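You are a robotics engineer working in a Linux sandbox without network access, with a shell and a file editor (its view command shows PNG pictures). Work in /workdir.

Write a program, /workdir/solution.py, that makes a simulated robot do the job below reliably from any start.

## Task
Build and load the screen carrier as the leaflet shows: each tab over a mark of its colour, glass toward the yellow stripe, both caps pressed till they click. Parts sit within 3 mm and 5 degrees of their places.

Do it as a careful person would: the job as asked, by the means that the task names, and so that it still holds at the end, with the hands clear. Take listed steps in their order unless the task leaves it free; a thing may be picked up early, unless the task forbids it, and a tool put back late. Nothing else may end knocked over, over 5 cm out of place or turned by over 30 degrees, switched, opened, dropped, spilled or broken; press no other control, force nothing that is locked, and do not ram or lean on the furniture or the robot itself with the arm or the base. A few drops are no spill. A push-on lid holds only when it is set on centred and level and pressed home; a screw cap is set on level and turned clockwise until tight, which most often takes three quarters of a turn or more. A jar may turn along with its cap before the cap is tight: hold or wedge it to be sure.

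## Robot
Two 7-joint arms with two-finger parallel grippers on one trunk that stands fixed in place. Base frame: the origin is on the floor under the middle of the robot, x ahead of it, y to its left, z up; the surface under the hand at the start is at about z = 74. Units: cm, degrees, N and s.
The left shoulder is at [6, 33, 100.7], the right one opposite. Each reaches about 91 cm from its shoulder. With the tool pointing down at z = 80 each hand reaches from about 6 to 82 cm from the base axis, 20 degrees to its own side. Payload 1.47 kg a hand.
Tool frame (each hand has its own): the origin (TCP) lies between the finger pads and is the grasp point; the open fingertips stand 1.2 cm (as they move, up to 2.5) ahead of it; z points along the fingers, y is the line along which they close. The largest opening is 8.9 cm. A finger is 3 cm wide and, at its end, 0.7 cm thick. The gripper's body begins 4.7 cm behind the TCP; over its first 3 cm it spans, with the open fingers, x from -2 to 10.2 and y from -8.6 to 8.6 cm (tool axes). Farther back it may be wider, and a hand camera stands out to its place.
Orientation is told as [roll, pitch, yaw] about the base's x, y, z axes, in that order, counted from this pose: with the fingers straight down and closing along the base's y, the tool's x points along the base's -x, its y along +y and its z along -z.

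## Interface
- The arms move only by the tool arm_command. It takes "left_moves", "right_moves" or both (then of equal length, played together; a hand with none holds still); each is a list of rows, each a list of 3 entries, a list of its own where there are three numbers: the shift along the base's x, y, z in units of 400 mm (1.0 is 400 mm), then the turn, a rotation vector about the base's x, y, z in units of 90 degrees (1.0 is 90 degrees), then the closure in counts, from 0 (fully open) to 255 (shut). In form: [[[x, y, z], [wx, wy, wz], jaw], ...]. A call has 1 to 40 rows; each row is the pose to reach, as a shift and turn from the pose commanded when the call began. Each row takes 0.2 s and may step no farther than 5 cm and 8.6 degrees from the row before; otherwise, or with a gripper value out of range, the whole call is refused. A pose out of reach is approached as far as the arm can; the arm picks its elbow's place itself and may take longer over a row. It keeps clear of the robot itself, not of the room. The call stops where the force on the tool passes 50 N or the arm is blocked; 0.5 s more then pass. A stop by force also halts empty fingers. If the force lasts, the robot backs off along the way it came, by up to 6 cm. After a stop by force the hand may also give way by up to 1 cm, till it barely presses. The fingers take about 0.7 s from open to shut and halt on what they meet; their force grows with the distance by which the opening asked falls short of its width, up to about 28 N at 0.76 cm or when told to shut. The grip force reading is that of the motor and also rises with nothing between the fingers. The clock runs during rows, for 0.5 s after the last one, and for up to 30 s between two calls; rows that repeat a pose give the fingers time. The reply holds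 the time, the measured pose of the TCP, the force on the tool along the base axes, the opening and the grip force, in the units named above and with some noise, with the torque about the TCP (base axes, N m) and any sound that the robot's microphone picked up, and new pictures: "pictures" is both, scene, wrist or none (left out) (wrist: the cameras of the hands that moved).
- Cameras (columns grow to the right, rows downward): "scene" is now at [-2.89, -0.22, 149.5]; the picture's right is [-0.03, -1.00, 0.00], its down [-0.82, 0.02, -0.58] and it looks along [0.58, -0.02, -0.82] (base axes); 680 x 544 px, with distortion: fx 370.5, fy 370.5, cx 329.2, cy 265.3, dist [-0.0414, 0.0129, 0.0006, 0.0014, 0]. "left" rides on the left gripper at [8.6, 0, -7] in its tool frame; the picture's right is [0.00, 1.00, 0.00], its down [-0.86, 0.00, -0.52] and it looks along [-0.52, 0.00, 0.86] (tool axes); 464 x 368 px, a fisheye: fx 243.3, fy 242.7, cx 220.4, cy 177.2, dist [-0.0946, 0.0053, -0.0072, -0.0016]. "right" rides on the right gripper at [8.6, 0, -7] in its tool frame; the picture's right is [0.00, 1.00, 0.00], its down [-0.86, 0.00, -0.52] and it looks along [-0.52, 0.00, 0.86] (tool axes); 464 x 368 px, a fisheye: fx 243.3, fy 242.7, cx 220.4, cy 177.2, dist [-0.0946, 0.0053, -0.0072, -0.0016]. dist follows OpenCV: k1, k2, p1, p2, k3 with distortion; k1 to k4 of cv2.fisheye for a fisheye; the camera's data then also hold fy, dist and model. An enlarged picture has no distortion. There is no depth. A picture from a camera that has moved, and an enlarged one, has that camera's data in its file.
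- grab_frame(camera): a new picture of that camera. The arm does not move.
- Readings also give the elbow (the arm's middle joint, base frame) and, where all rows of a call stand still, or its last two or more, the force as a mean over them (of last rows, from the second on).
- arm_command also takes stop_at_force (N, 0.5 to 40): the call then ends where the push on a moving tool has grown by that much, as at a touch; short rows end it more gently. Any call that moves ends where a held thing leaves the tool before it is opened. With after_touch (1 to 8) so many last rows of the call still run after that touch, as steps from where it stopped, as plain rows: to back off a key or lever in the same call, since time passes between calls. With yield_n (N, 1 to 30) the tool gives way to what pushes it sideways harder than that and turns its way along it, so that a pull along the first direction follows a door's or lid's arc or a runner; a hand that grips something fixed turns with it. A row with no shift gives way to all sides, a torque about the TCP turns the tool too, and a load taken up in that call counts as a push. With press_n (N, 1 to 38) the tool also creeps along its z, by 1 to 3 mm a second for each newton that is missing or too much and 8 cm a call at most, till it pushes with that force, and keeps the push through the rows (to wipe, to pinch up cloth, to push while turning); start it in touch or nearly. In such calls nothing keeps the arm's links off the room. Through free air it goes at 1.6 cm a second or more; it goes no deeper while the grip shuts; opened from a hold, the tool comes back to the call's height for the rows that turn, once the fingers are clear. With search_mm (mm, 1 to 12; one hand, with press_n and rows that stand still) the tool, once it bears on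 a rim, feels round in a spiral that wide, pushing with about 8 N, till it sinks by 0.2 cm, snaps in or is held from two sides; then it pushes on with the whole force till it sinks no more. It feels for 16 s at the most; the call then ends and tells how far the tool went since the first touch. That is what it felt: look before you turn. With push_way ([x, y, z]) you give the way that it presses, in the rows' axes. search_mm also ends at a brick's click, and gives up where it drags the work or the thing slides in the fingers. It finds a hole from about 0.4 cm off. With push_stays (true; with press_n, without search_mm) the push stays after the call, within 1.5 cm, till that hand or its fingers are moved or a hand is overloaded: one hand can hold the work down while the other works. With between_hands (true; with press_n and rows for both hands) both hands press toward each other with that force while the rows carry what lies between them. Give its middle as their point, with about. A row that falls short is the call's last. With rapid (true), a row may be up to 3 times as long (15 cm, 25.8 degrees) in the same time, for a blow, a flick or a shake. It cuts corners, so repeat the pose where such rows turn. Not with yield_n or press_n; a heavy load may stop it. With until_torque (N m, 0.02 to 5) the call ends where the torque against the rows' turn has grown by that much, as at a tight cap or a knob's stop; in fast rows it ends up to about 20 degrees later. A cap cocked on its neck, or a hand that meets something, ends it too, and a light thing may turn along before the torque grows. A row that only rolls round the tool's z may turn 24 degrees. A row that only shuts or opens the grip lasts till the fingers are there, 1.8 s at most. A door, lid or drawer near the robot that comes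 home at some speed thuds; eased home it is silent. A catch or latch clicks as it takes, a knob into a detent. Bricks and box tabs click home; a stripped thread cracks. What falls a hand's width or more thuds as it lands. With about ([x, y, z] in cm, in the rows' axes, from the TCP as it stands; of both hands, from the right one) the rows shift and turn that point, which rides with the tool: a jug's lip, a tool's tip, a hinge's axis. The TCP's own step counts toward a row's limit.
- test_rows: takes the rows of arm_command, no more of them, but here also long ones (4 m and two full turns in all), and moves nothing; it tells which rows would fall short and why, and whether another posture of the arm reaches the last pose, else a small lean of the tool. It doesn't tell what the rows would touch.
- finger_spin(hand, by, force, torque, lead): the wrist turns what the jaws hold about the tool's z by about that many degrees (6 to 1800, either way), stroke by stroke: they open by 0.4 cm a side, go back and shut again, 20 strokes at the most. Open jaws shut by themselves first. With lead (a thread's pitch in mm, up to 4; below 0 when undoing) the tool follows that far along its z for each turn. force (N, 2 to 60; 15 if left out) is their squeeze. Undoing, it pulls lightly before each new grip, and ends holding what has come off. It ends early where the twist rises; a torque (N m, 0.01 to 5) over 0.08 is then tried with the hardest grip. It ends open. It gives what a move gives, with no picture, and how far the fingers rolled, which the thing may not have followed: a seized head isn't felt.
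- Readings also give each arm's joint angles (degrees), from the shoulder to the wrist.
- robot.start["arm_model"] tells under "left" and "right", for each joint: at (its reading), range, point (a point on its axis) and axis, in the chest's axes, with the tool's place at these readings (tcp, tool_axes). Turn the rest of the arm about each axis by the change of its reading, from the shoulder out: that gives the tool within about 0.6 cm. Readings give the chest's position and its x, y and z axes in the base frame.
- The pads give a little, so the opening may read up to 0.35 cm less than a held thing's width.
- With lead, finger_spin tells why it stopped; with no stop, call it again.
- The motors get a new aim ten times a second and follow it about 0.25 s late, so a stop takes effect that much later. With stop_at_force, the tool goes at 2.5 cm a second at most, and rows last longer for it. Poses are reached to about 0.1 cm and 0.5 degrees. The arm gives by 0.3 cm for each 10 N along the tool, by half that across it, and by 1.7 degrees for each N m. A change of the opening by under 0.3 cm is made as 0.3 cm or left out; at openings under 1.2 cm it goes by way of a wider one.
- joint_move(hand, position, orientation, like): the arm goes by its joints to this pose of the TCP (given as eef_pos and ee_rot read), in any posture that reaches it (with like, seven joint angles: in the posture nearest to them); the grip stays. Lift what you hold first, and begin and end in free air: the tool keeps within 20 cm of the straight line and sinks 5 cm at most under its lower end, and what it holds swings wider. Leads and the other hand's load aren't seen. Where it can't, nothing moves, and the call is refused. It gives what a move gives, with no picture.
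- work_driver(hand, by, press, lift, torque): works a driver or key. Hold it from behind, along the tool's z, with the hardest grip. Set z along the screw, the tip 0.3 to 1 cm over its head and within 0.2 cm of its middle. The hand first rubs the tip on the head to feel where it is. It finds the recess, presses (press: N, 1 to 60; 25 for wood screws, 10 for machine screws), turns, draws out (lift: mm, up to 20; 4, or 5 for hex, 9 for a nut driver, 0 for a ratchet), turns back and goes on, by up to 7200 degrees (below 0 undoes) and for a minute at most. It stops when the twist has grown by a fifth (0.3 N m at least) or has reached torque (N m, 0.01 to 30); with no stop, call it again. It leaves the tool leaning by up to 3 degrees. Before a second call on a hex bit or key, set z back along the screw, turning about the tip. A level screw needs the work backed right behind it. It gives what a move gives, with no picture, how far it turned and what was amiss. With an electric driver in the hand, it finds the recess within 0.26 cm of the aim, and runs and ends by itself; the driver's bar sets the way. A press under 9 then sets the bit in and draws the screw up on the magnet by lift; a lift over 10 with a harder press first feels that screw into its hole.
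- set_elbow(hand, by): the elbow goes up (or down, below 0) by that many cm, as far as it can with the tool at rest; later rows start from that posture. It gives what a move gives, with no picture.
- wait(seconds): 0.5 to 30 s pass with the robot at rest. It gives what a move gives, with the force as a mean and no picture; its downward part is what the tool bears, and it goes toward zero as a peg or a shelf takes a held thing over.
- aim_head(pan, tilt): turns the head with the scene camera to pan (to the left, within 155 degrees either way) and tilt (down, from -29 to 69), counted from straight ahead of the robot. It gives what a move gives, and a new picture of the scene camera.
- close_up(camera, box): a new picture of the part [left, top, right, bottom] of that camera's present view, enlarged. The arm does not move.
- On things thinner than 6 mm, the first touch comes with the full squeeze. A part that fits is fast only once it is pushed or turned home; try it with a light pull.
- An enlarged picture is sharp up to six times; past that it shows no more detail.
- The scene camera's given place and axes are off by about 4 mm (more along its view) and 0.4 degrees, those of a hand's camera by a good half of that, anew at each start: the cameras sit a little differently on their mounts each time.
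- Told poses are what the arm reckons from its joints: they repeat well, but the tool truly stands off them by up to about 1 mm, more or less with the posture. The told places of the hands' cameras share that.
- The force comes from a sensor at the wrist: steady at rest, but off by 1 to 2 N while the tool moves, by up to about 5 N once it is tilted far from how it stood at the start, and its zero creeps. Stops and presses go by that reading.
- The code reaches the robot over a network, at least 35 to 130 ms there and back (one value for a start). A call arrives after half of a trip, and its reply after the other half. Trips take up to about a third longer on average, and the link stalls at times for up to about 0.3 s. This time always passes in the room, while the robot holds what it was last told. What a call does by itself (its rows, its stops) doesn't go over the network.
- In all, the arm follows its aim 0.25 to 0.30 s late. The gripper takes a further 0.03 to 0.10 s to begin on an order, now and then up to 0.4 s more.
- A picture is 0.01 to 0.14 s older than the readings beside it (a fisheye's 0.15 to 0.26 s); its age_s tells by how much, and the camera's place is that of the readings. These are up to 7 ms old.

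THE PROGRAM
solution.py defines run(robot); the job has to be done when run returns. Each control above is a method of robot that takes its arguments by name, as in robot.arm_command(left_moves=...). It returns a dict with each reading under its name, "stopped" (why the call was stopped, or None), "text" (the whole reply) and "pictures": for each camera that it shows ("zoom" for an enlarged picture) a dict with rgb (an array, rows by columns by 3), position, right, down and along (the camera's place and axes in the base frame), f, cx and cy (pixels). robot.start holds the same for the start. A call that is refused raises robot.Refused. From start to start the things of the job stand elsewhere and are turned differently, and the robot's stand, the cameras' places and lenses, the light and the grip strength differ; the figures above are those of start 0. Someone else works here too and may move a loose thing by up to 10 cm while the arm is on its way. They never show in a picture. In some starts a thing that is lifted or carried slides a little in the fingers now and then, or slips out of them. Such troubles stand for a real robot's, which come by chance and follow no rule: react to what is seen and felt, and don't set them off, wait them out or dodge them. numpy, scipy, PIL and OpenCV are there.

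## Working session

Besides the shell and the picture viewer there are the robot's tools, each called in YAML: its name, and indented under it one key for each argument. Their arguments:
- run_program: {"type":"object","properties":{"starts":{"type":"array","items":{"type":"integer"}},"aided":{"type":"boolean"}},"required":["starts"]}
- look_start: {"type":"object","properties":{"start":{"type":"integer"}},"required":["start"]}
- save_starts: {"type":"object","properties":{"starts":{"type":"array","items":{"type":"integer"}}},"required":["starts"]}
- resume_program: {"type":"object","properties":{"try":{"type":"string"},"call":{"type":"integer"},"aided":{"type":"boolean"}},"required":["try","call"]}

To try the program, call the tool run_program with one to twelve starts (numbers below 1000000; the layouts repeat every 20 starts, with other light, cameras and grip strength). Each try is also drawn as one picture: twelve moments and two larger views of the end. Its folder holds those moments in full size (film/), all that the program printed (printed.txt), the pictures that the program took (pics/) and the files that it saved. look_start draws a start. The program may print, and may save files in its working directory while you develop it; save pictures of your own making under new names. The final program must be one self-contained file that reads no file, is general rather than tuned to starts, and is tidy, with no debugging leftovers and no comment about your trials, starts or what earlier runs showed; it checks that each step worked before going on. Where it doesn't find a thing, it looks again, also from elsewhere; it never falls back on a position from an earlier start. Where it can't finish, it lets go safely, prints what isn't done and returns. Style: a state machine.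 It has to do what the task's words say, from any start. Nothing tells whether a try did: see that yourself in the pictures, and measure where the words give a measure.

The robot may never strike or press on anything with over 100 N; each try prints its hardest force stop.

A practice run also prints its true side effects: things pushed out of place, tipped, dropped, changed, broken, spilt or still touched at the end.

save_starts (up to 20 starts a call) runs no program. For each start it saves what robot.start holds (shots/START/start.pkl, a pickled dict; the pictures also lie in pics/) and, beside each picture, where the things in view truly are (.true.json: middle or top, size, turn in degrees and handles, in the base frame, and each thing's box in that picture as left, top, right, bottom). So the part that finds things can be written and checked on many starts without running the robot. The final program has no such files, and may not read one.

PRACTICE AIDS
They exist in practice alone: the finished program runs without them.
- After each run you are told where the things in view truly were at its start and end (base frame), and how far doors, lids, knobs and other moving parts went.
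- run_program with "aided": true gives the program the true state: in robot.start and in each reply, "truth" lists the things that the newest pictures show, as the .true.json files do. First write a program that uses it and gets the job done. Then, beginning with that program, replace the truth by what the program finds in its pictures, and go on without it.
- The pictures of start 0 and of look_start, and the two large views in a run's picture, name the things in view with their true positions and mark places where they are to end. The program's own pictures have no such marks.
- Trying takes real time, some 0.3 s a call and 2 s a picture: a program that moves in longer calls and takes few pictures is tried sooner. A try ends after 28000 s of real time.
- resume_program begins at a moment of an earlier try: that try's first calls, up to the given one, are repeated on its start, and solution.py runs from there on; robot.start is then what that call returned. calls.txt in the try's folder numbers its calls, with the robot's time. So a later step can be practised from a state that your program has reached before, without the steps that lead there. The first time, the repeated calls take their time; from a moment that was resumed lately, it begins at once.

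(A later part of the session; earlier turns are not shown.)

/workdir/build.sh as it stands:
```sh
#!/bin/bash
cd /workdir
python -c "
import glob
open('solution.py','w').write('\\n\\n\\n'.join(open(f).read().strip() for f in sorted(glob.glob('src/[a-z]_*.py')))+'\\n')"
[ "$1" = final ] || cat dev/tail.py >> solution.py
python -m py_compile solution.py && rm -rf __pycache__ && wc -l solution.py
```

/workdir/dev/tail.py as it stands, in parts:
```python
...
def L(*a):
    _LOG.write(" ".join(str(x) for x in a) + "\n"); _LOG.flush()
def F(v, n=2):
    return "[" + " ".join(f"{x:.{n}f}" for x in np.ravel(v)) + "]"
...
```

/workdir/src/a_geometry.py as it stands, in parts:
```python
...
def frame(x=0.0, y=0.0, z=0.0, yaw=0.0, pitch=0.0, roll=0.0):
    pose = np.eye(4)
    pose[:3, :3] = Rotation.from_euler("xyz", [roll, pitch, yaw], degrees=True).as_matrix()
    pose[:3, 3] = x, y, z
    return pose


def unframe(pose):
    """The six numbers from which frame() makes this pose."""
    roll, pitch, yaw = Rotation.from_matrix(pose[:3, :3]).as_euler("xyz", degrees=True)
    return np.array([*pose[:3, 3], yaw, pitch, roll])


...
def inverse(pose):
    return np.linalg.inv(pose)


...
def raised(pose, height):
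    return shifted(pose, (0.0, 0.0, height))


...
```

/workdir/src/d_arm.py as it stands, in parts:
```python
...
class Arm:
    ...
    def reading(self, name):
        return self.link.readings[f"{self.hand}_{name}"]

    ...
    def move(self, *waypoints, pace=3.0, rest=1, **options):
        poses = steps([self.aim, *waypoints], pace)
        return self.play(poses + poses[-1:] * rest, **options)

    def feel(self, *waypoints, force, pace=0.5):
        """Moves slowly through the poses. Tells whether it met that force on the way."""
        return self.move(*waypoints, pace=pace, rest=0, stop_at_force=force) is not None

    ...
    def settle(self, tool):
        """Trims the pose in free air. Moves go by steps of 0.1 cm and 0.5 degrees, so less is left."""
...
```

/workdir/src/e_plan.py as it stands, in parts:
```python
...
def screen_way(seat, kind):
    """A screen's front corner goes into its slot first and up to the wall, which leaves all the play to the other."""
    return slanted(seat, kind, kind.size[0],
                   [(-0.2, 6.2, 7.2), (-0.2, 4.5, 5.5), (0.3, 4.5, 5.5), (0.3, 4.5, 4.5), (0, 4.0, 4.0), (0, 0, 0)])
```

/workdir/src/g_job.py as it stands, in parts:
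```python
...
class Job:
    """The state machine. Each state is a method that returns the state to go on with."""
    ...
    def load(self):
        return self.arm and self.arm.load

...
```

```bash
cd /workdir && sed -n 214,264p runs/028_start48/log.txt | sed 's/stop_at_force/saf/; s/-0\.00/0/g; s/0\.00/0/g' | cut -c1-210; ls runs/028_start48 | head -40
```

```text
STATE 4 call 105
choose red screen step 4
    #106 t207 l n23 [35.94 57.02 101.96] [0.1 0.2 -139.7] F [0.2 0.1 -0.1] M [-0.01 0.02 -0.01] o 1.72 J[39 -45 -58 124 -37 85 35]    
      plan right 0.0 [0.0 0.0 0.8 0.0 0.0 0.0] [0.0 0.0 0.8 0.0 0.0 0.0]
find_screen red screen step 4
    #107 t213 r n21 [66.27 -20.43 89.21] [-0.2 0.2 96.0] F [-0.3 -0.3 0.2] M [0.05 -0.02 0] o 1.48 J[-15 37 36 85 -24 66 110]    
      search pic108 group 0.2s 0.67[66.6 -23.3 -83.8]
      fit33 pic108 group sup 0.85 of 145 moved [0 -0.04 0 0 0 0] at [66.56 -23.31 74.00 -83.75] 
      fit34 pic108 red screen sup 0.92 of 24 moved [0.01 -0.16 0 0 0 0] at [72.48 -22.65 82.00 96.25] truth [-0.15 0 -0.05] -0.2 tilt 0
grasp red screen step 4
    #109 t215 r n2 [66.26 -20.43 89.20] [-0.2 0.2 96.0] F [-0.1 -0.2 0.2] M [0.04 0 0] o 1.48     
    #110 t217 r n8 [72.46 -22.64 85.50] [-0.1 0.1 96.0] F [0.5 -0.7 0.3] M [0.12 0.09 0] o 1.48     
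    #111 t219 r n6 [72.44 -22.66 82.78] [0.0 0.1 96.0] F [-0.1 -0.3 0.2] M [0.07 0 0] o 1.48   {'saf': 6.0}  
    #112 t220 r n2 [72.38 -22.65 82.80] [-0.2 0.1 95.9] F [0.6 0.2 0.1] M [0.03 -0.06 -0.07] o 0.28     
    #113 t221 r n3 [72.32 -22.69 84.81] [0.0 0.1 96.1] F [0.2 -0.6 -0.1] M [0.10 0.04 0] o 0.28     
align red screen step 4
    #114 t225 r n17 [65.32 1.66 90.05] [0.2 0.4 82.7] F [0.0 -0.1 -0.2] M [0.03 0.02 -0.01] o 0.28 J[16 55 32 51 -26 80 138]    
      held truth: rel [-0.13 -0.01 0] yaw 0.3 tilt 0 own 0
      load moved [0 0 0 0 0 0] truth [-0.13 -0.01 0] 0.3 tilt 0
      fit35 pic115 group sup 0.91 of 430 moved [-0.13 -0.10 0 0.19 0 0] at [58.06 2.48 74.00 -7.15] 
insert red screen step 4
    #116 t226 r n2 [65.24 1.89 90.47] [-0.2 3.8 82.8] F [0.0 -0.6 -0.5] M [0.10 0.01 0.01] o 0.28     
    #117 t229 r n24 [65.33 1.88 88.68] [-0.4 0.4 82.7] F [0.6 -1.2 1.0] M [-0.04 0.04 0.02] o 0.28 J[16 55 32 53 -26 78 138]  {'saf': 5.0} row 11 (right hand): force changed by as much as was asked; the comman 
    #118 t230 r n3 [65.28 2.06 90.31] [0.2 -0.1 82.7] F [0.0 -0.7 -0.3] M [0.12 0.02 0] o 0.28     
!! AGAIN the red screen does not go in
      short STUCK
align red screen step 4
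    #119 t231 r n3 [65.22 1.78 90.03] [0.1 -3.2 82.8] F [0.2 -0.6 -0.6] M [0.09 0.04 0] o 0.28     
    #120 t232 r n3 [65.21 1.56 90.11] [-0.1 0.0 82.8] F [0.4 -0.3 -0.4] M [0.06 0.07 0] o 0.28     
      held truth: rel [-0.15 0 0.04] yaw 0.2 tilt 0 own 0
      load moved [0 0 0 0 0 0] truth [-0.15 0 0.04] 0.2 tilt 0
      fit36 pic121 group sup 0.70 of 453 moved [-0.05 0.06 0 -0.09 0 0] at [58.01 2.55 74.00 -7.24] 
insert red screen step 4
    #122 t233 r n2 [65.21 1.91 90.41] [0.0 3.2 82.8] F [-0.3 -0.4 -0.3] M [0.08 -0.02 0] o 0.28     
    #123 t234 r n1 [65.23 1.89 90.50] [-0.1 3.7 82.7] F [0.1 0.1 -0.2] M [0.01 0.03 0] o 0.28     
    #124 t237 r n24 [65.18 1.82 88.58] [-0.4 1.4 82.6] F [0.1 -1.8 1.6] M [-0.33 0.06 0.01] o 0.28 J[17 55 30 52 -26 78 138]  {'saf': 5.0} row 11 (right hand): force changed by as much as was asked; the comman 
    #125 t238 r n3 [65.18 2.03 90.35] [-0.1 0.2 82.8] F [0.0 -0.1 -0.4] M [0.02 0.02 -0.01] o 0.28     
!! AGAIN the red screen does not go in
      short STUCK
align red screen step 4
    #126 t239 r n3 [65.20 1.71 90] [0.0 -3.2 82.7] F [0.1 -0.3 -0.1] M [0.04 0.04 0] o 0.28     
    #127 t240 r n3 [65.14 1.67 90.08] [0.0 0.2 82.6] F [0.3 0.0 -0.3] M [0.01 0.05 0] o 0.28     
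      held truth: rel [-0.14 -0.08 -0.03] yaw 0.4 tilt 1 own 0
      load moved [0 0 0 0 0 0] truth [-0.14 -0.08 -0.03] 0.4 tilt 1
      fit37 pic128 group sup 0.91 of 440 moved [0.02 -0.02 0 0.05 0 0] at [58.02 2.53 74.00 -7.19] 
insert red screen step 4
    #129 t241 r n2 [65.09 1.98 90.47] [0.0 3.7 82.9] F [0.2 -0.4 -0.2] M [0.08 0.04 0] o 0.28     
    #130 t244 r n24 [65.10 1.87 88.58] [-0.4 0.9 82.9] F [0.3 -2.7 1.0] M [-0.17 0.07 0] o 0.28 J[17 54 29 54 -25 77 138]  {'saf': 5.0} row 11 (right hand): force changed by as much as was asked; the comman 
    #131 t245 r n3 [65.10 2.04 90.37] [-0.2 -0.2 82.9] F [0.6 -0.2 -0.2] M [0.04 0.10 0.01] o 0.28     
!! AGAIN the red screen does not go in
      short STUCK
calls.txt
case1.pkl
case2.pkl
case3.pkl
case4.pkl
case5.pkl
case6.pkl
case7.pkl
film
film.png
fits.pkl
hand1.pkl
hand10.pkl
hand2.pkl
hand3.pkl
hand4.pkl
hand5.pkl
hand6.pkl
hand7.pkl
hand8.pkl
hand9.pkl
log.txt
pics
printed.txt
solution.py
state0.pkl
state1.pkl
state2.pkl
state3.pkl
state4.pkl
state5.pkl
state6.pkl
state7.pkl
state8.pkl
```

```bash
cd /workdir && sed -n 130,186p runs/028_start48/log.txt | sed 's/stop_at_force/saf/; s/-0\.00/0/g; s/0\.00/0/g' | cut -c1-190 | grep -v "^    #"; cat dev/pic.py
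```

```text
STATE 2 call 68
choose cross rail step 2
      plan left 0.2 [-1.0 0.0 0.3 -0.0 0.0 0.0] [1.0 0.0 0.3 180.0 0.0 0.0]
find_part cross rail step 2
      search pic71 cross rail 0.2s 1.03[63.6 23.3 166.0]
      fit22 pic71 cross rail sup 0.95 of 64 moved [0.29 -0.28 0 -0.33 0 0] at [63.38 23.64 78.00 165.67] truth [-0.10 -0.09 0] -0.7 tilt 0
!! AGAIN the cross rail is not where it was seen
choose cross rail step 2
      plan left 0.2 [-1.0 0.0 0.3 -0.0 0.0 0.0] [1.0 0.0 0.3 180.0 0.0 0.0]
find_part cross rail step 2
      search pic73 cross rail 0.2s 1.01[63.6 23.6 166.7]
      fit23 pic73 cross rail sup 0.94 of 114 moved [0.16 0.02 0 -0.99 0 0] at [63.42 23.65 78.00 165.67] truth [-0.07 -0.06 0] -0.7 tilt 0
grasp cross rail step 2
align cross rail step 2
      held truth: rel [0.05 -0.02 0] yaw -0.4 tilt 0 own 0
      load moved [0 0.01 -0.02 0.10 0.10 0] truth [0.05 -0.03 0.02] -0.5 tilt 0
      fit24 pic80 group sup 0.81 of 235 moved [0.04 -0.08 0 -0.08 0 0] at [58.19 2.46 74.00 -7.46] 
      panel sup 0.97 of 65 off [-0.06 0.56] truth [-0.09 -0.33 0.07] tilt 6
      panel sup 1.00 of 65 off [-0.04 0.51] truth [-0.02 -0.09 0.07] tilt 6
insert cross rail step 2
      short ok
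release cross rail step 2
check cross rail step 2
      fit25 pic86 group sup 0.91 of 233 moved [-0.02 0.02 0 0.04 0 0] at [58.17 2.48 74.00 -7.43] 
      fit26 pic86 cross rail sup 0.96 of 54 moved [-0.02 -0.01 0.02 0.01 0.05 0] at [67.50 1.25 83.32 82.58] truth [0.06 -0.09 -0.02] -0.6 tilt 0
secure cross rail step 2
STATE 3 call 86
choose cross rail step 3
      plan left 0.2 [-1.0 0.0 0.3 -0.0 0.0 0.0] [1.0 0.0 0.3 180.0 0.0 0.0]
find_part cross rail step 3
      search pic88 cross rail 0.2s 0.67[59.7 20.8 162.0]
      fit27 pic88 cross rail sup 0.72 of 57 moved [-0.01 0.11 0 3.66 0 0] at [59.67 20.69 78.00 165.66] truth [-2.91 -0.03 0] -0.7 tilt 0
!! AGAIN the cross rail is not where it was seen
choose cross rail step 3
      plan left 0.2 [-1.0 0.0 0.3 -0.0 0.0 0.0] [1.0 0.0 0.3 180.0 0.0 0.0]
find_part cross rail step 3
      search pic90 cross rail 0.2s 0.99[62.8 19.9 166.7]
      fit28 pic90 cross rail sup 0.96 of 114 moved [0.31 -0.01 0 -0.96 0 0] at [62.47 19.97 78.00 165.70] truth [-0.02 -0.03 0] -0.7 tilt 0
!! AGAIN the cross rail is not where it was seen
choose cross rail step 3
      plan left 0.2 [-1.0 0.0 0.3 -0.0 0.0 0.0] [1.0 0.0 0.3 180.0 0.0 0.0]
# pic.py RUN call,call,.. [cols] [size]: pictures by call number
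import sys,glob; sys.path.insert(0,'/workdir/dev')
from PIL import Image, ImageDraw
def rundir(r): return sorted(glob.glob(f'/workdir/runs/{r}*'))[0]
def picfile(run,call):
    calls=[int(l.split()[0]) for l in open(rundir(run)+'/calls.txt') if l.split()[-1] in ('grab_frame','close_up','aim_head')]
    fs=[f for f in sorted(glob.glob(f"{rundir(run)}/pics/*.png"),key=lambda f:int(f.split('/')[-1].split('_')[0])) if '/000_' not in f]
    return fs[calls.index(call)]
if __name__=='__main__':
    cols=int(sys.argv[3]) if len(sys.argv)>3 else 2; sz=int(sys.argv[4]) if len(sys.argv)>4 else 640
    items=[(x.split(':')[0],int(x.split(':')[1])) if ':' in x else (sys.argv[1],int(x)) for x in sys.argv[2].split(',')]
    ims=[Image.open(picfile(*x)).convert('RGB') for x in items]
    hh=max(int(sz*i.height/max(i.width,i.height)) for i in ims)
    W=Image.new('RGB',(cols*sz,((len(ims)+cols-1)//cols)*hh))
    for k,(x,im) in enumerate(zip(items,ims)):
        s=sz/max(im.size); im=im.resize((int(im.width*s),int(im.height*s)),Image.LANCZOS)
        ImageDraw.Draw(im).text((3,3),str(x[1]),fill=(255,255,0)); W.paste(im,((k%cols)*sz,(k//cols)*hh))
    W.save('/workdir/view/a.png')
```

```bash
cd /workdir && awk '/^STATE 13/{p=1} p' runs/028_start51/log.txt | sed 's/stop_at_force/saf/; s/-0\.00/0/g; s/0\.00/0/g' | cut -c1-200 | head -40; grep -E "drag|slide " runs/028_start51/log.txt | head
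```

```text
STATE 13 call 297
choose cap step 13
      plan right 3.8 [0.0 0.0 0.9 180.0 0.0 0.0] [0.0 0.0 0.9 60.0 0.0 0.0]
find_part cap step 13
    #298 t636 r n16 [51.77 -32.41 89.14] [-0.2 0.1 179.4] F [-0.5 -0.2 -0.1] M [0.02 -0.08 0] o 8.9 J[8 3 -7 127 1 50 1]    
      search pic299 cap 0.1s 0.75[52.0 -32.5 0.0]
      fit78 pic299 cap sup 0.72 of 32 moved [0.30 -0.01 0 0 0 0] at [52.30 -32.51 75.70 0] truth [0.10 0.01 -0.05] 29.0 tilt 0
grasp cap step 13
    #300 t638 r n2 [51.78 -32.41 89.15] [-0.2 0.1 179.8] F [-0.5 0.2 -0.1] M [-0.03 -0.07 0] o 4.03     
    #301 t640 r n6 [52.24 -32.56 79.14] [-0.2 0.1 179.8] F [-0.5 -0.1 0.1] M [0.02 -0.07 0] o 4.03     
    #302 t641 r n6 [52.24 -32.57 78.62] [-0.1 0.1 179.8] F [-1.0 0.2 2.4] M [-0.08 -0.09 -0.01] o 4.03   {'saf': 6.0} row 3 (right hand): force changed by as much as was asked; the command 
    #303 t642 r n2 [52.26 -32.56 78.62] [-0.2 0.1 179.8] F [-0.5 -0.1 0.3] M [0.01 -0.08 0] o 4.03     
    #304 t643 r n2 [52.28 -32.53 79.18] [-0.2 0.1 179.8] F [-0.8 -0.1 0.0] M [0.01 -0.11 0] o 4.03     
!! AGAIN the fingers miss the cap
choose cap step 13
      plan right 5.0 [-1.1 1.1 1.3 135.0 40.0 0.0] [0.0 1.6 1.3 90.0 40.0 -0.0]
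find_part cap step 13
    #305 t647 r n15 [51.19 -31.40 89.18] [-0.6 40.1 134.4] F [-0.3 -0.6 1.1] M [0.14 0.06 0.03] o 8.9 J[8 -5 3 144 -66 36 111]    
      search pic306 cap 0.1s 0.84[51.9 -32.4 0.0]
      fit79 pic306 cap sup 0.91 of 32 moved [0.36 -0.06 0 0 0 0] at [52.26 -32.48 75.70 0] truth [0.14 -0.02 -0.05] 29.0 tilt 0
grasp cap step 13
    #307 t648 r n2 [51.19 -31.40 89.19] [-0.6 40.1 134.4] F [-0.2 -0.8 1.0] M [0.15 0.07 0.03] o 3.97     
    #308 t650 r n6 [51.07 -31.40 79.52] [-0.6 40.1 134.5] F [0.0 -1.2 0.8] M [0.17 0.08 0.04] o 3.97     
    #309 t651 r n1 [51.08 -31.39 79.54] [-0.1 39.8 134.7] F [-0.1 -1.2 1.0] M [0.19 0.07 0.05] o 3.97     
    #310 t653 r n6 [51.14 -31.43 78.44] [-0.2 39.8 134.7] F [-1.1 -1.6 2.1] M [0.13 0.04 0.02] o 3.97   {'saf': 6.0} row 5 (right hand): force changed by as much as was asked; the command 
    #311 t654 r n2 [51.09 -31.40 78.44] [-0.1 39.8 134.8] F [-1.0 -1.6 1.6] M [0.13 0.08 0.01] o 3.9     
    #312 t655 r n2 [51.07 -31.37 79.51] [-0.1 39.8 134.8] F [-0.2 -1.1 1.0] M [0.18 0.07 0.04] o 3.97     
!! AGAIN the fingers miss the cap
choose cap step 13
      plan right 5.0 [-1.1 1.1 1.3 135.0 40.0 0.0] [-0.8 -1.4 1.3 -120.0 40.0 0.0]
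find_part cap step 13
    #313 t657 r n6 [51.09 -31.36 89.22] [-0.3 39.9 134.7] F [0.0 -0.9 0.9] M [0.16 0.09 0.02] o 8.9     
      search pic314 cap 0.1s 0.80[52.0 -32.5 0.0]
      fit80 pic314 cap sup 0.84 of 32 moved [0.32 0.03 0 0 0 0] at [52.28 -32.45 75.70 0] truth [0.12 -0.05 -0.05] 29.0 tilt 0
grasp cap step 13
    #315 t658 r n2 [51.09 -31.34 89.21] [-0.3 39.9 134.7] F [-0.1 -1.1 0.8] M [0.16 0.07 0.03] o 3.97     
    #316 t660 r n6 [51.11 -31.34 79.55] [-0.3 39.9 134.7] F [0.1 -0.9 0.7] M [0.14 0.08 0.01] o 3.97     
    #317 t662 r n6 [51.14 -31.29 78.50] [-0.3 39.9 134.7] F [-0.9 -0.9 2.2] M [0.21 0.04 0.06] o 3.97   {'saf': 6.0} row 5 (right hand): force changed by as much as was asked; the command 
    #318 t663 r n2 [51.14 -31.28 78.50] [-0.3 39.9 134.7] F [-0.6 -1.1 1.5] M [0.18 0.07 0.04] o 3.97     
    #319 t664 r n2 [51.10 -31.29 79.55] [-0.2 39.9 134.7] F [0.0 -1.0 1.0] M [0.17 0.09 0.03] o 3.97     
      slide [-5.98 0.48 -0.00] drag [-4.20 0.15 -0.00]
drag_holder side panel step 0
```

```bash
cd /workdir && export OMP_NUM_THREADS=1 OPENBLAS_NUM_THREADS=1 && python dev/pic.py 028_start51 299,306 2 560 && python - <<'E'
import json,glob
for f in sorted(glob.glob('/workdir/shots/11/*scene*.true.json'))[:1]:
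    d=json.load(open(f)); 
    for t in (d if isinstance(d,list) else d['things']): print({k:v for k,v in t.items() if k not in('box',)})
E
ls shots | head -30
```

```text
0
1
10
11
12
13
14
15
16
17
18
19
2
3
4
5
6
7
8
9
```

View /workdir/view/a.png

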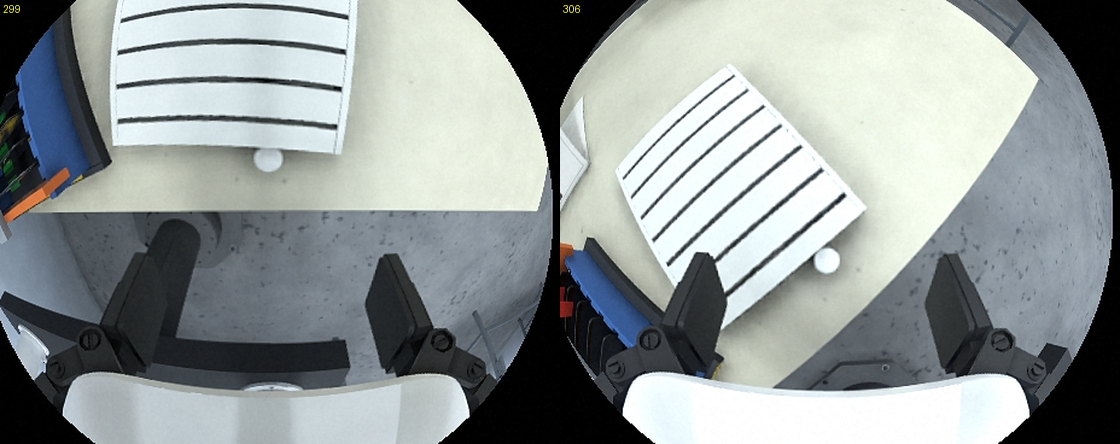

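```bash
cd /workdir && for f in runs/*/log.txt; do awk -v F=$(basename $(dirname $f)) '/^[a-z_]+ .*step/{s=$0} /INJECT/{inj=NR} /left the tool/{ if (NR-inj>2) {match($0,/row [0-9]+/); r=substr($0,RSTART,RLENGTH); match($0,/ n[0-9]+ /); print F, s, r, substr($0,RSTART,RLENGTH), $5,$6,$7}}' $f; done | sort -u -k2 | head -40
```

```text
023_start48 align cross rail step 2 row 4  n20  [64.38 23.42 90.03]
023_start48 align cross rail step 3 row 8  n21  [59.86 16.00 90.43]
018_start3 align green screen step 10 row 17  n25  [59.66 -20.00 94.80]
028_start48 align green screen step 8 row 4  n18  [60.88 -23.94 93.49]
023_start45 align green screen step 9 row 11  n19  [58.19 -11.13 94.75]
028_start51 align keeper bar step 11 row 4  n22  [62.31 39.29 88.84]
023_start49 align purple screen step 7 row 1  n29  [59.00 -19.86 86.90]
018_start12 align purple screen step 7 row 5  n20  [64.67 -13.22 94.81]
016_start14 align side panel step 0 row 7  n18  [64.67 20.24 92.40]
021_start2 grasp purple screen step 6 row 3  n3  [51.09 -17.97 84.82]
015_start14 slide_base side panel step 0 row 2  n3  [72.49 -1.67 77.08]
```

```bash
cd /workdir && sed -n 1,330p src/b_vision.py
```

```text
# ---------------------------------------------------------------- pictures

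HUES = {"red": (358, 9), "orange": (18, 10), "yellow": (49, 13), "green": (136, 30),
        "blue": (219, 14), "purple": (269, 20)}
CONTRASTS = {"red": (1, -0.6, -0.4), "orange": (1, 0, -0.9), "yellow": (0.5, 0.5, -0.7),
             "green": (-0.7, 1, -0.3), "blue": (-0.7, 0, 1), "purple": (0.3, -1, 0.8),
             "black": (-1, -1, -1), "white": (1, 1, 1), "plain": (1, 1, 1), "grey": (0, 0, 0), "any": (0, 0, 0)}


def ramp(values, low, high):
    return np.clip((values - low) / (high - low), 0.0, 1.0)


def lookup(image, pixels):
    """The image's values at these fractional pixels (an array of rows of pixels)."""
    pixels = pixels.astype(np.float32)
    return cv2.remap(image, pixels[..., 0], pixels[..., 1], cv2.INTER_LINEAR,
                     borderMode=cv2.BORDER_REPLICATE)


def pierce(eye, rays, pose, low, high):
    """How far from the eye each ray enters the box; infinite if it misses."""
    start, rays = carry(inverse(pose), eye), rays @ pose[:3, :3] + 1e-9
    near, far = (low - start) / rays, (high - start) / rays
    enter, leave = np.minimum(near, far).max(-1), np.maximum(near, far).min(-1)
    return np.where((enter < leave) & (leave > 0), enter, np.inf)


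class Picture:
    """A fisheye or undistorted picture, with the camera's pose and the boxes that block its view."""

    def __init__(self, data, correction=np.eye(4)):
        self.rgb = data["rgb"].astype(np.float32)
        self.focal = np.array([data["f"], data.get("fy", data["f"])])
        self.centre = np.array([data["cx"], data["cy"]])
        self.fisheye = data["dist"] if data.get("model") == "fisheye" else None
        told = np.eye(4)
        told[:3] = np.array([data[key] for key in ("right", "down", "along", "position")]).T
        self.pose = told @ correction
        self.blockers = []
        self.tints = {}

    def behind(self, boxes):
        """The same picture, with these further boxes known to block the view."""
        picture = copy.copy(self)
        picture.blockers = self.blockers + boxes
        return picture

    def project(self, points, pose=None):
        x, y, z = np.moveaxis(carry(inverse(self.pose if pose is None else pose), points), -1, 0)
        radius = np.sqrt(x * x + y * y) + 1e-9
        scale = 1 / np.maximum(z, 1e-3) if self.fisheye is None else self.bent(np.arctan2(radius, z)) / radius
        return np.stack([x * scale * self.focal[0] + self.centre[0], y * scale * self.focal[1] + self.centre[1]], -1)

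    def bent(self, angle):
        return angle * np.polyval([*self.fisheye[::-1], 1.0], angle * angle)

    def rays(self, pixels):
        flat = (pixels - self.centre) / self.focal
        radius, angles = np.linalg.norm(flat, axis=-1, keepdims=True), np.linspace(0.0, 1.1, 200)
        angle = np.arctan(radius) if self.fisheye is None else np.interp(radius, self.bent(angles), angles)
        return np.concatenate([unit(flat) * np.sin(angle), np.cos(angle)], axis=-1) @ self.pose[:3, :3].T

    def sees(self, points):
        eye, pixels = self.pose[:3, 3], self.project(points)
        rays, depth = unit(points - eye), np.linalg.norm(points - eye, axis=-1)
        seen = np.all((pixels > 3) & (pixels < np.array(self.rgb.shape[1::-1]) - 4), axis=-1)
        if self.fisheye is not None:
            seen &= rays @ self.pose[:3, 2] > np.cos(np.radians(54.0))
        for blocker in self.blockers:
            seen &= pierce(eye, rays, *blocker) > depth - 0.3
        return seen

    def tint(self, name):
        """For each pixel, from 0 to 1, how much it has of this colour."""
        if name not in self.tints:
            smooth = cv2.GaussianBlur(self.rgb, (0, 0), 0.8)
            hue, saturation, value = cv2.split(cv2.cvtColor(smooth / 255, cv2.COLOR_RGB2HSV))
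            if name in HUES:
                middle, width = HUES[name]
                tint = (ramp(np.abs(wrap(hue - middle)), 1.6 * width, width)
                        * ramp(saturation, 0.28, 0.42) * ramp(saturation * value, 0.04, 0.08))
            elif name == "plain":
                tint = ramp(sum(map(self.tint, ("table", *HUES))), 1.0, 0.0)
            elif name == "black":
                tint = self.tint("dim") * self.tint("plain")
            else:
                tint = self.neutral_tint(name, smooth + 1, (saturation < 0.35) & (value > 0.25))
            self.tints[name] = tint.astype(np.float32)
        return self.tints[name]

    @staticmethod
    def neutral_tint(name, rgb, pale):
        """Greys are told apart by how their brightness and blueness differ from the table's."""
        logs = np.log(rgb)
        bright = logs.mean(-1)
        blue = cv2.GaussianBlur(logs[..., 2] - logs[..., :2].mean(-1), (0, 0), 1.0)
        table = pale & (blue < np.percentile(blue[pale], 15) + 0.04)
        blue = blue - np.median(blue[table])
        table = pale & (np.abs(blue) < 0.05)
        level = np.median(bright[table])
        table &= bright > level - 0.55
        nearby = cv2.GaussianBlur(np.float32(table), (0, 0), 25) + 1e-3
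        bright = bright - level - cv2.GaussianBlur(np.float32(table * (bright - level)), (0, 0), 25) / nearby
        return {"table": ramp(np.abs(blue), 0.11, 0.06) * ramp(np.abs(bright + 0.1), 0.45, 0.3),
                "grey": ramp(np.abs(blue - 0.2), 0.13, 0.08) * ramp(np.abs(bright + 0.15), 0.55, 0.4),
                "white": ramp(bright, 0.07, 0.17),
                "dim": ramp(bright, -0.15, -0.4),
                "dark": ramp(bright, -0.4, -0.65)}[name]


def stitched(zooms):
    """One picture from enlarged parts of the same view."""
    focal = zooms[0]["f"]
    spans = [(-np.array([zoom["cx"], zoom["cy"]]) * focal / zoom["f"],
              np.array(zoom["rgb"].shape[1::-1]) * focal / zoom["f"]) for zoom in zooms]
    first = np.min([corner for corner, _ in spans], axis=0)
    width, height = (np.max([corner + size for corner, size in spans], axis=0) - first).astype(int)
    rgb = np.zeros((height, width, 3), np.uint8)
    for zoom, (corner, _) in zip(zooms, spans):
        placement = np.c_[np.eye(2) * focal / zoom["f"], corner - first]
        cv2.warpAffine(zoom["rgb"], placement, (width, height), rgb, borderMode=cv2.BORDER_TRANSPARENT)
    return Picture({**zooms[0], "rgb": rgb, "cx": -first[0], "cy": -first[1]})


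# ---------------------------------------------------------------- searching by colour

def patch(tint, weight, xs, ys, zs):
    """Points that should show this colour (weight over 0) or should not (under 0)."""
    points = np.array(list(itertools.product(*map(np.atleast_1d, (xs, ys, zs)))), float)
    return tint, weight / len(points), points


def search(picture, patches, centre, reach, headings, cell, count=1, apart=(2.0, 2.0), least=0.35):
    """The level poses near the centre at which the patches agree best with the picture.

    Returns up to count pairs of a score (1 is full agreement) and a pose, the best first.
    """
    margin = int(max(np.linalg.norm(points[:, :2], axis=1).max() for *_, points in patches) / cell) + 2
    nx, ny = (np.broadcast_to(reach, 2) / cell).astype(int)
    grid = np.stack(np.meshgrid(np.arange(-nx - margin, nx + margin + 1),
                                np.arange(-ny - margin, ny + margin + 1), [0], indexing="ij"), -1)
    grid = grid[:, :, 0] * cell + centre
    layers = {}
    for height in {point[2] for *_, points in patches for point in points}:
        plane = grid + (0, 0, height)
        pixels, seen = picture.project(plane), picture.sees(plane)
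        for tint in {tint for tint, _, points in patches if height in points[:, 2]}:
            layer = np.float32((2 * lookup(picture.tint(tint), pixels) - 1) * seen)
            layers[tint, height] = cv2.GaussianBlur(layer, (0, 0), 0.6)
    best = np.full((2 * nx + 1, 2 * ny + 1), -np.inf, np.float32)
    turns = np.zeros_like(best)
    for yaw in headings:
        score = np.zeros_like(best)
        for tint, weight, points in patches:
            total = np.zeros_like(best)
            cells = np.round(carry(frame(yaw=yaw), points)[:, :2] / cell).astype(int) + margin
            for (i, j), height in zip(cells, points[:, 2]):
                total += layers[tint, height][i:i + 2 * nx + 1, j:j + 2 * ny + 1]
            score += weight * total
        turns[score > best] = yaw
        best = np.maximum(best, score)
    best = best / sum(abs(weight) * len(points) for _, weight, points in patches)
    best += 0.05 * cv2.GaussianBlur(best, (0, 0), 2.0)
    places, found = grid[margin:-margin, margin:-margin], []
    while len(found) < count and best.max() > least:
        peak = np.unravel_index(best.argmax(), best.shape)
        found.append((float(best[peak]), frame(*places[peak], turns[peak])))
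        best[np.all(np.abs(carry(inverse(found[-1][1]), places)[..., :2]) < apart, axis=-1)] = -np.inf
    return found


def along_lines(picture, pose, length, width, turns):
    """The level pose, turned so that its x lies along the long lines that the picture shows round it."""
    grid = np.stack(np.meshgrid(np.arange(-length / 2, length / 2, 0.4),
                                np.arange(-width / 2, width / 2, 0.05), [0.0]), -1)[:, :, 0]

    def sharpness(turn):
        points = carry(pose @ frame(yaw=turn), grid)
        steps = np.diff(lookup(picture.rgb, picture.project(points)).sum(-1), axis=0)
        return np.sum(np.mean(steps * picture.sees(points)[1:], axis=1) ** 2)

    return pose @ frame(yaw=max(turns, key=sharpness))


# ---------------------------------------------------------------- fitting edges

def edge(start, end, contrast, wall=True, spacing=0.4, normal=(0, 0, 1)):
    """Samples of an edge that has its face on the left, seen against the face's normal.

    Each row holds a point, the edge's direction, the way out of the face, the normal, the colour by
    which the face differs from what lies beyond, and whether a wall falls away from the edge.
    """
    start, end = np.array(start, float), np.array(end, float)
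    count = max(2, int(np.linalg.norm(end - start) / spacing))
    along = unit(end - start)
    rest = [*along, *unit(np.cross(along, normal)), *normal, *unit(CONTRASTS[contrast]), wall]
    return np.array([[*(start + (end - start) * (k + 0.5) / count), *rest] for k in range(count)])


def outline(corners, contrast, **options):
    return np.vstack([edge(start, end, contrast, **options)
                      for start, end in zip(corners, [*corners[1:], corners[0]])])


def rectangle(x, y, z, length, width):
    return [(x + i * length / 2, y + j * width / 2, z) for i, j in ((-1, -1), (1, -1), (1, 1), (-1, 1))]


def circle(x, y, z, radius, sides=12):
    return [np.array([x, y, z]) + direction(360 * k / sides) * radius * 1.015 for k in range(sides)]


def moved_edges(edges, pose):
    vectors = edges[:, 3:12].reshape(-1, 3, 3) @ pose[:3, :3].T
    return np.c_[carry(pose, edges[:, :3]), vectors.reshape(-1, 9), edges[:, 12:]]


@dataclass
class Matches:
    """Edge points of a model, and the lines in a picture on which they were found."""
    picture: Picture
    points: np.ndarray
    pixels: np.ndarray
    normals: np.ndarray
    expected: int

    def misses(self, pose, camera=None):
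        return np.sum((self.picture.project(carry(pose, self.points), camera) - self.pixels)
                      * self.normals, axis=1)


def clean(edges, eye):
    """Which edge points have their face toward the eye, and no wall in sight to be taken for them."""
    sight = edges[:, :3] - eye
    return (dot(sight, edges[:, 9:12]) < 0) & (dot(sight, edges[:, 6:9]) * edges[:, 15] >= 0)


def match_edges(picture, edges, pose, reach):
    """Looks for each visible edge point within reach (cm) of where the pose puts it."""
    placed = moved_edges(edges, pose)
    usable = clean(placed, picture.pose[:3, 3]) & picture.sees(placed[:, :3])
    edges, placed = edges[usable], placed[usable]
    if not len(edges):
        return Matches(picture, np.zeros((0, 3)), np.zeros((0, 2)), np.zeros((0, 2)), 0)
    pixels = picture.project(placed[:, :3])
    tangents = unit(picture.project(placed[:, :3] + 0.01 * placed[:, 3:6]) - pixels)
    normals = tangents[:, ::-1] * (1, -1)
    outward = picture.project(placed[:, :3] + 0.01 * placed[:, 6:9]) - pixels
    normals *= np.sign(np.sum(normals * outward, axis=1, keepdims=True))
    span = np.maximum(2.5, reach * picture.focal[0] / norm(placed[:, :3] - picture.pose[:3, 3]))[:, None]
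    offsets = np.arange(-np.ceil(span.max()) - 2, np.ceil(span.max()) + 2.1, 0.5)
    lines = pixels[:, None] + offsets[:, None] * normals[:, None]
    profile = sum(lookup(picture.rgb, lines + k * tangents[:, None]) for k in (-1, 0, 1)) / 3
    slope = -2 * ndimage.gaussian_filter1d(profile, 1.5, axis=1, order=1)
    contrast = placed[:, None, 12:15]
    strength = np.where(contrast.any(axis=2), np.sum(slope * contrast, axis=2), np.linalg.norm(slope, axis=2))
    peaks = (strength == ndimage.maximum_filter1d(strength, 3, axis=1)) & (np.abs(offsets) <= span)
    merit = peaks * (strength > 2.5) * np.sqrt(np.abs(strength)) * np.exp(-(offsets / span) ** 2)
    rows = np.flatnonzero(merit.max(axis=1) > 0)
    at = merit[rows].argmax(axis=1)
    before, top, after = (strength[rows, at + k] for k in (-1, 0, 1))
    found = offsets[at] + 0.25 * (after - before) / np.maximum(2 * top - before - after, 1e-6)
    return Matches(picture, edges[rows, :3], pixels[rows] + found[:, None] * normals[rows],
                   normals[rows], len(edges))


def adjust(misses, values, freedom, softness):
    """Robust least squares. freedom says how far each value may stray from zero."""
    freedom = np.array(freedom, float)
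    free = np.flatnonzero(freedom)
    values = np.array(values, float)
    for _ in range(3):
        now = misses(values)
        slopes = np.array([(misses(values + 1e-3 * np.eye(len(values))[k]) - now) / 1e-3 for k in free]).T
        step = np.zeros(len(free))
        for _ in range(6):
            weighted = slopes.T / (1 + ((now + slopes @ step) / softness) ** 2) ** 2 / softness ** 2
            step = -np.linalg.solve(weighted @ slopes + np.diag(freedom[free] ** -2),
                                    weighted @ now + values[free] / freedom[free] ** 2)
        values[free] += step
    return values


@dataclass
class Fit:
    pose: np.ndarray
    support: float      # the share of the visible edge points that were found in their places
    visible: int
    matches: list


def fit(pictures, edges, guess, freedom, reach=0.4):
    """Moves the pose until the edges lie on those of the pictures.

    freedom holds the leeway for x, y, z, yaw, pitch and roll in the thing's own frame.
    """
    def misses(values):
        return np.concatenate([each.misses(guess @ frame(*values)) for each in matches])

    values = np.zeros(6)
    for share in (1.0, 1.0, 0.5, 0.25, 0.1, 0.1):
        matches = [match_edges(picture, edges, guess @ frame(*values), reach * share) for picture in pictures]
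        visible = sum(each.expected for each in matches)
        if len(misses(values)) < 8:
            return Fit(guess, 0.0, visible, matches)
        values = adjust(misses, values, freedom, max(0.8, 1.5 * np.percentile(np.abs(misses(values)), 75)))
    return Fit(guess @ frame(*values), np.sum(np.abs(misses(values)) < 1.0) / visible, visible, matches)


def hand_eye(views, guess):
    """The true pose of a level thing and the camera's correction, from its matches in several views.

    Returns None if the views do not agree.
    """
    def misses(values):
        return np.concatenate([view.misses(guess @ frame(*values[6:]), view.picture.pose @ frame(*values[:6]))
                               for view in views])

    values = np.zeros(12)
    for softness in (5.0, 0.8):
        values = adjust(misses, values, (0.3, 0.3, 0.3, 0.35, 0.35, 0.35, 0.5, 0.5, 0, 3.0, 0, 0), softness)
    if np.percentile(np.abs(misses(values)), 80) > 1.0:
        return None
    return guess @ frame(*values[6:]), frame(*values[:6])
```

```bash
cd /workdir && for d in runs/023_* runs/028_*; do echo -n "$(basename $d): "; awk '/^insert/{s=$0; st=$NF} /short/{ if (s ~ /screen/) printf "%s%s ", st, ($2=="ok"?"+":"-")}' $d/log.txt; echo; done; python - <<'E'
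import pickle
d=pickle.load(open('/workdir/runs/028_start48/case1.pkl','rb'))
k=max(d['truth']); 
for t in d['truth'][k]: print({a:b for a,b in t.items() if a not in ('box',)})
print(d['base'])
E
```

```text
023_start40: 4- 5- 6- 7- 8- 9- 10- 10- 10- 
023_start41: 4- 5- 5- 6- 6- 7- 8- 8- 8- 8- 9- 10- 
023_start42: 4- 5- 6- 7- 8- 9- 10- 
023_start43: 4- 5- 6- 7- 8- 9- 10- 
023_start45: 4- 5- 6- 7- 8- 9- 10- 10- 
023_start46: 4- 4- 4- 5- 6- 7- 8- 9- 10- 
023_start48: 4- 4- 4- 5- 6- 6- 6- 7- 7- 7- 8- 8- 8- 9- 9- 9- 10- 
023_start49: 4- 5- 5- 6- 7- 8- 9- 10- 
023_start51: 
023_start59: 4- 5- 6- 7- 8- 9- 10- 
028_start40: 4+ 5+ 6+ 7+ 8+ 9+ 10+ 
028_start42: 4+ 5+ 6+ 7+ 8+ 9+ 10+ 
028_start48: 4- 4- 4- 4- 4- 4- 4- 4- 4+ 5- 5+ 6- 6- 6- 6+ 7+ 
028_start49: 4- 4+ 5+ 6+ 7- 7+ 8+ 9+ 10+ 
028_start51: 4+ 5+ 6+ 7+ 8+ 9+ 10+ 
{'name': 'carrier base', 'centre': [58.2, 2.5, 74.8], 'size': [21.0, 22.8, 1.6], 'yaw': -98.0, 'tilt': 0, 'foot_top_z': [74.0, 75.6]}
{'name': 'ribbed side panel', 'centre': [59.3, 10.8, 77.9], 'size': [1.1, 21.2, 6.6], 'yaw': -98.0, 'tilt': 0, 'foot_top_z': [74.6, 81.2]}
{'name': 'notched cross rail', 'centre': [67.5, 1.3, 82.6], 'size': [20.0, 0.8, 5.6], 'yaw': 82.0, 'tilt': 0, 'foot_top_z': [79.8, 85.3]}
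{'name': 'ribbed side panel', 'centre': [57.1, -5.7, 77.9], 'size': [1.1, 21.2, 6.6], 'yaw': 82.0, 'tilt': 0, 'foot_top_z': [74.6, 81.2]}
{'name': 'notched cross rail', 'centre': [48.8, 3.8, 82.6], 'size': [20.0, 0.8, 5.6], 'yaw': 82.0, 'tilt': 0, 'foot_top_z': [79.8, 85.3]}
{'name': 'keeper bar', 'centre': [67.8, 45.4, 74.5], 'size': [2.4, 22.0, 1.0], 'yaw': 67.0, 'tilt': 0, 'foot_top_z': [74.0, 75.0]}
{'name': 'green-tabbed screen', 'centre': [69.6, -23.1, 78.9], 'size': [16.4, 0.3, 8.7], 'yaw': -84.0, 'tilt': 0, 'foot_top_z': [74.6, 83.3]}
{'name': 'green-tabbed screen', 'centre': [65.2, -23.5, 76.3], 'size': [16.4, 0.3, 8.7], 'yaw': -83.0, 'tilt': 90, 'foot_top_z': [76.2, 76.5]}
{'name': 'green-tabbed screen', 'centre': [75.3, -22.5, 78.9], 'size': [16.4, 0.3, 8.7], 'yaw': 96.0, 'tilt': 0, 'foot_top_z': [74.6, 83.3]}
{'name': 'purple-tabbed screen', 'centre': [60.6, 2.3, 80.0], 'size': [16.4, 0.3, 8.9], 'yaw': -98.0, 'tilt': 0, 'foot_top_z': [75.6, 84.5]}
{'name': 'purple-tabbed screen', 'centre': [58.1, 2.6, 80.0], 'size': [16.4, 0.3, 8.9], 'yaw': -98.0, 'tilt': 0, 'foot_top_z': [75.6, 84.5]}
{'name': 'red-tabbed screen', 'centre': [63.0, 2.0, 80.1], 'size': [16.4, 0.3, 9.1], 'yaw': -97.0, 'tilt': 0, 'foot_top_z': [75.6, 84.7]}
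{'name': 'red-tabbed screen', 'centre': [65.4, 1.7, 80.1], 'size': [16.4, 0.3, 9.1], 'yaw': -98.0, 'tilt': 0, 'foot_top_z': [75.6, 84.7]}
{'name': 'locking cap', 'centre': [61.4, -41.5, 74.8], 'size': [2.2, 2.2, 1.7], 'yaw': 20.0, 'tilt': 0, 'foot_top_z': [74.0, 75.7]}
{'name': 'locking cap', 'centre': [50.4, -22.5, 74.8], 'size': [2.2, 2.2, 1.7], 'yaw': -123.0, 'tilt': 0, 'foot_top_z': [74.0, 75.7]}
{'name': 'slotted screen holder', 'centre': [66.7, -23.4, 75.1], 'size': [18.0, 21.5, 2.2], 'yaw': -84.0, 'tilt': 0, 'foot_top_z': [74.0, 76.2]}
[[ 0.99205567  0.12579962  0.         58.0034541 ]
 [-0.12579962  0.99205567 -0.          2.66602495]
 [-0.          0.          1.         74.        ]
 [ 0.          0.          0.          1.        ]]
```

```bash
cd /workdir && cat dev/exp.py dev/resume.sh dev/ed.py; cat dev/e8.py
```

```text
_insert = Job.insert
def insert(self):
    arm, kind = self.arm, self.seat.kind
    if not kind.is_screen: return _insert(self)
    target = self.way[-1]; H = inverse(arm.load.pose)
    def probe(dx, dy, mode):
        t = target @ frame(dx, dy)
        above, *way = [p @ H for p in (screen_way(t)[:-1] if mode == "slant" else [raised(t, 6.3)])]
        arm.move(above, pace=1.5); arm.settle(above); t0 = self.link.readings["time"]
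        r = arm.feel(*way, raised(t, 3.0) @ H, force=6.0)
        rel = unframe(inverse(target) @ arm.pose @ arm.load.pose)
        L("PROBE", dx, dy, mode, "->", F(rel[:3]), f"{rel[4]:.1f} F", F(target[:3, :3].T @ arm.force, 1), f"{self.link.readings['time'] - t0:.0f}s", str(r)[-90:])
        arm.move(raised(arm.aim, 7.0 - rel[2]), pace=1.0)
    for dx, dy in [(x, 0) for x in (0, -0.2, 0.2, -0.35, 0.35, -0.5, 0.5, -0.65, 0.65)] + [(0, y) for y in (0.1, -0.1, 0.2, -0.2)] + [(-0.3, -0.1), (0.3, 0.1), (0.3, -0.1), (-0.3, 0.1)]:
        for mode in ("slant", "plain"): probe(dx, dy, mode)
    return None
Job.insert = insert
#!/bin/bash
# resume.sh RUN STEP [extra.py]: builds solution.py to go on from that saved state; prints the call
cd /workdir; ./build.sh >/dev/null
echo "RESUME = '$(base64 -w0 runs/$1/state$2.pkl)'" >> solution.py
[ -n "$3" ] && cat $3 >> solution.py
grep "STATE $2 " runs/$1/log.txt
def sub(f,a,b,n=1):
    f=f if '/' in f else next(__import__('glob').iglob(f'/workdir/src/{f}*'))
    s=open(f).read(); assert s.count(a)>=1,(f,a); open(f,'w').write(s.replace(a,b) if n==0 else s.replace(a,b,n))
def between(f,a,b,new):
    f=f if '/' in f else next(__import__('glob').iglob(f'/workdir/src/{f}*'))
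    s=open(f).read(); i=s.index(a); j=s.index(b,i) if b else len(s); open(f,'w').write(s[:i]+new+s[j:])

import pickle
def run(robot):
    link = Link(robot)
    arms = {h: Arm(link, h) for h in SHOULDERS}
    for a in arms.values():
        a.park()
    r = link.call("aim_head", pan=0.0, tilt=48.0)
    pic = r["pictures"]["scene"]
    out = {"scene": pic, "truth": r.get("truth"), "zooms": []}
    def proj(P):
        P = np.array(P) - pic["position"]
        return np.c_[pic["f"] * (P @ pic["right"]) / (P @ pic["along"]) + pic["cx"], pic["f"] * (P @ pic["down"]) / (P @ pic["along"]) + pic["cy"]]
    uv = proj([[30, 62, 74], [30, -62, 74], [105, 0, 80]])
    h, w = pic["rgb"].shape[:2]
    l, rr, t, b = max(0, uv[0, 0]), min(w, uv[1, 0]), max(0, uv[2, 1]), min(h, uv[:2, 1].max())
    for k in range(3):
        box = [int(l + (rr - l) * k / 3 - 4 * (k > 0)), int(t), int(l + (rr - l) * (k + 1) / 3 + 4 * (k < 2)), int(b)]
        z = link.call("close_up", camera="scene", box=box)["pictures"]["zoom"]
        out["zooms"].append(z)
    pickle.dump(out, open("survey.pkl", "wb"))
```

```bash
cd /workdir && cat > dev/exp2.py <<'E'
_insert = Job.insert
def insert(self):
    arm, kind = self.arm, self.seat.kind
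    if not kind.is_screen: return _insert(self)
    target = self.way[-1]; H = inverse(arm.load.pose)
    def probe(dx, dy, yaw, mode):
        t = target @ frame(dx, dy, 0, yaw)
        above, *way = [p @ H for p in (screen_way(t, kind)[:-1] if mode == "slant" else [raised(t, 6.3)])]
        arm.move(above, pace=1.5); arm.settle(above); f0 = arm.force
        r = arm.feel(*way, raised(t, 3.5) @ H, force=4.0, pace=0.35)
        rel = unframe(inverse(target) @ arm.pose @ arm.load.pose)
        foot = (inverse(target) @ arm.pose @ arm.load.pose @ frame(z=-7.4))[:3, 3]
        M = target[:3, :3].T @ np.array(arm.reading("moment"))
        L("PROBE", dx, dy, yaw, mode, "STUCK" if r else "ok   ", "foot", F(foot[:2]), f"z {rel[2]:.2f} ypr", F(rel[3:], 1), "F", F(target[:3, :3].T @ (arm.force - f0), 1), "M", F(M))
        arm.move(raised(arm.aim, 7.0 - rel[2]), pace=1.0)
    for yaw in (0, -0.5, 0.5, -1.0, 1.0):
        for dy in (0, 0.1, -0.1): probe(0, dy, yaw, "slant")
    for yaw in (0, -0.5, 0.5):
        for dy in (0, 0.1, -0.1): probe(0.1, dy, yaw, "plain")
    return None
Job.insert = insert
E
dev/resume.sh 028_start48 4 dev/exp2.py
```

```text
STATE 4 call 105
```

resume_program:
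  try: "028_start48"
  call: 105
  aided: true

```text
start 48: the program ran to its end; ended at 355 s after 96 calls; force stops 0; side effects: carrier screen is still touched; picture: runs/029_start48/film.png
truly, at the start (base frame, cm): carrier base middle [67.1, 1.0, 74.8], turned -99.0 degrees; ribbed side panel middle [65.3, 30.8, 77.8], turned -105.0 degrees; notched cross rail middle [63.5, 23.8, 77.3], turned -15.0 degrees; ribbed side panel middle [64.4, 27.1, 77.8], turned -105.0 degrees; notched cross rail middle [62.5, 20.1, 77.3], turned -15.0 degrees; keeper bar middle [67.8, 45.4, 74.5], turned 67.0 degrees; green-tabbed screen middle [69.6, -23.1, 78.9], turned -84.0 degrees; green-tabbed screen middle [60.9, -23.9, 78.9], turned -84.0 degrees; green-tabbed screen middle [75.3, -22.5, 78.9], turned 96.0 degrees; purple-tabbed screen middle [58.0, -24.2, 79.0], turned -84.0 degrees; purple-tabbed screen middle [66.7, -23.4, 79.0], turned 96.0 degrees; red-tabbed screen middle [63.8, -23.7, 79.1], turned -84.0 degrees; red-tabbed screen middle [72.5, -22.8, 79.1], turned -84.0 degrees; locking cap middle [61.4, -41.5, 74.8], turned 20.0 degrees; locking cap middle [50.4, -22.5, 74.8], turned -123.0 degrees; slotted screen holder middle [66.7, -23.4, 75.1], turned -84.0 degrees
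truly, at the end (base frame, cm): carrier base middle [58.2, 2.5, 74.8], turned -98.0 degrees; ribbed side panel middle [59.3, 10.9, 77.9], turned -98.0 degrees; notched cross rail middle [67.5, 1.3, 82.6], turned 82.0 degrees; ribbed side panel middle [57.1, -5.7, 77.9], turned 82.0 degrees; notched cross rail middle [48.9, 3.8, 82.6], turned 82.0 degrees; keeper bar middle [67.8, 45.4, 74.5], turned 67.0 degrees; green-tabbed screen middle [69.6, -23.1, 78.9], turned -84.0 degrees; green-tabbed screen middle [60.9, -23.9, 78.9], turned -84.0 degrees; green-tabbed screen middle [75.3, -22.5, 78.9], turned 96.0 degrees; purple-tabbed screen middle [58.0, -24.2, 79.0], turned -84.0 degrees; purple-tabbed screen middle [66.7, -23.4, 79.0], turned 96.0 degrees; red-tabbed screen middle [63.8, -23.7, 79.1], turned -84.0 degrees; red-tabbed screen middle [65.3, 1.4, 86.8], turned -97.0 degrees; locking cap middle [50.4, -22.5, 74.8], turned -123.0 degrees; slotted panel holder middle [63.9, 25.5, 74.7], turned -104.0 degrees; slotted screen holder middle [66.7, -23.4, 75.1], turned -84.0 degrees
```

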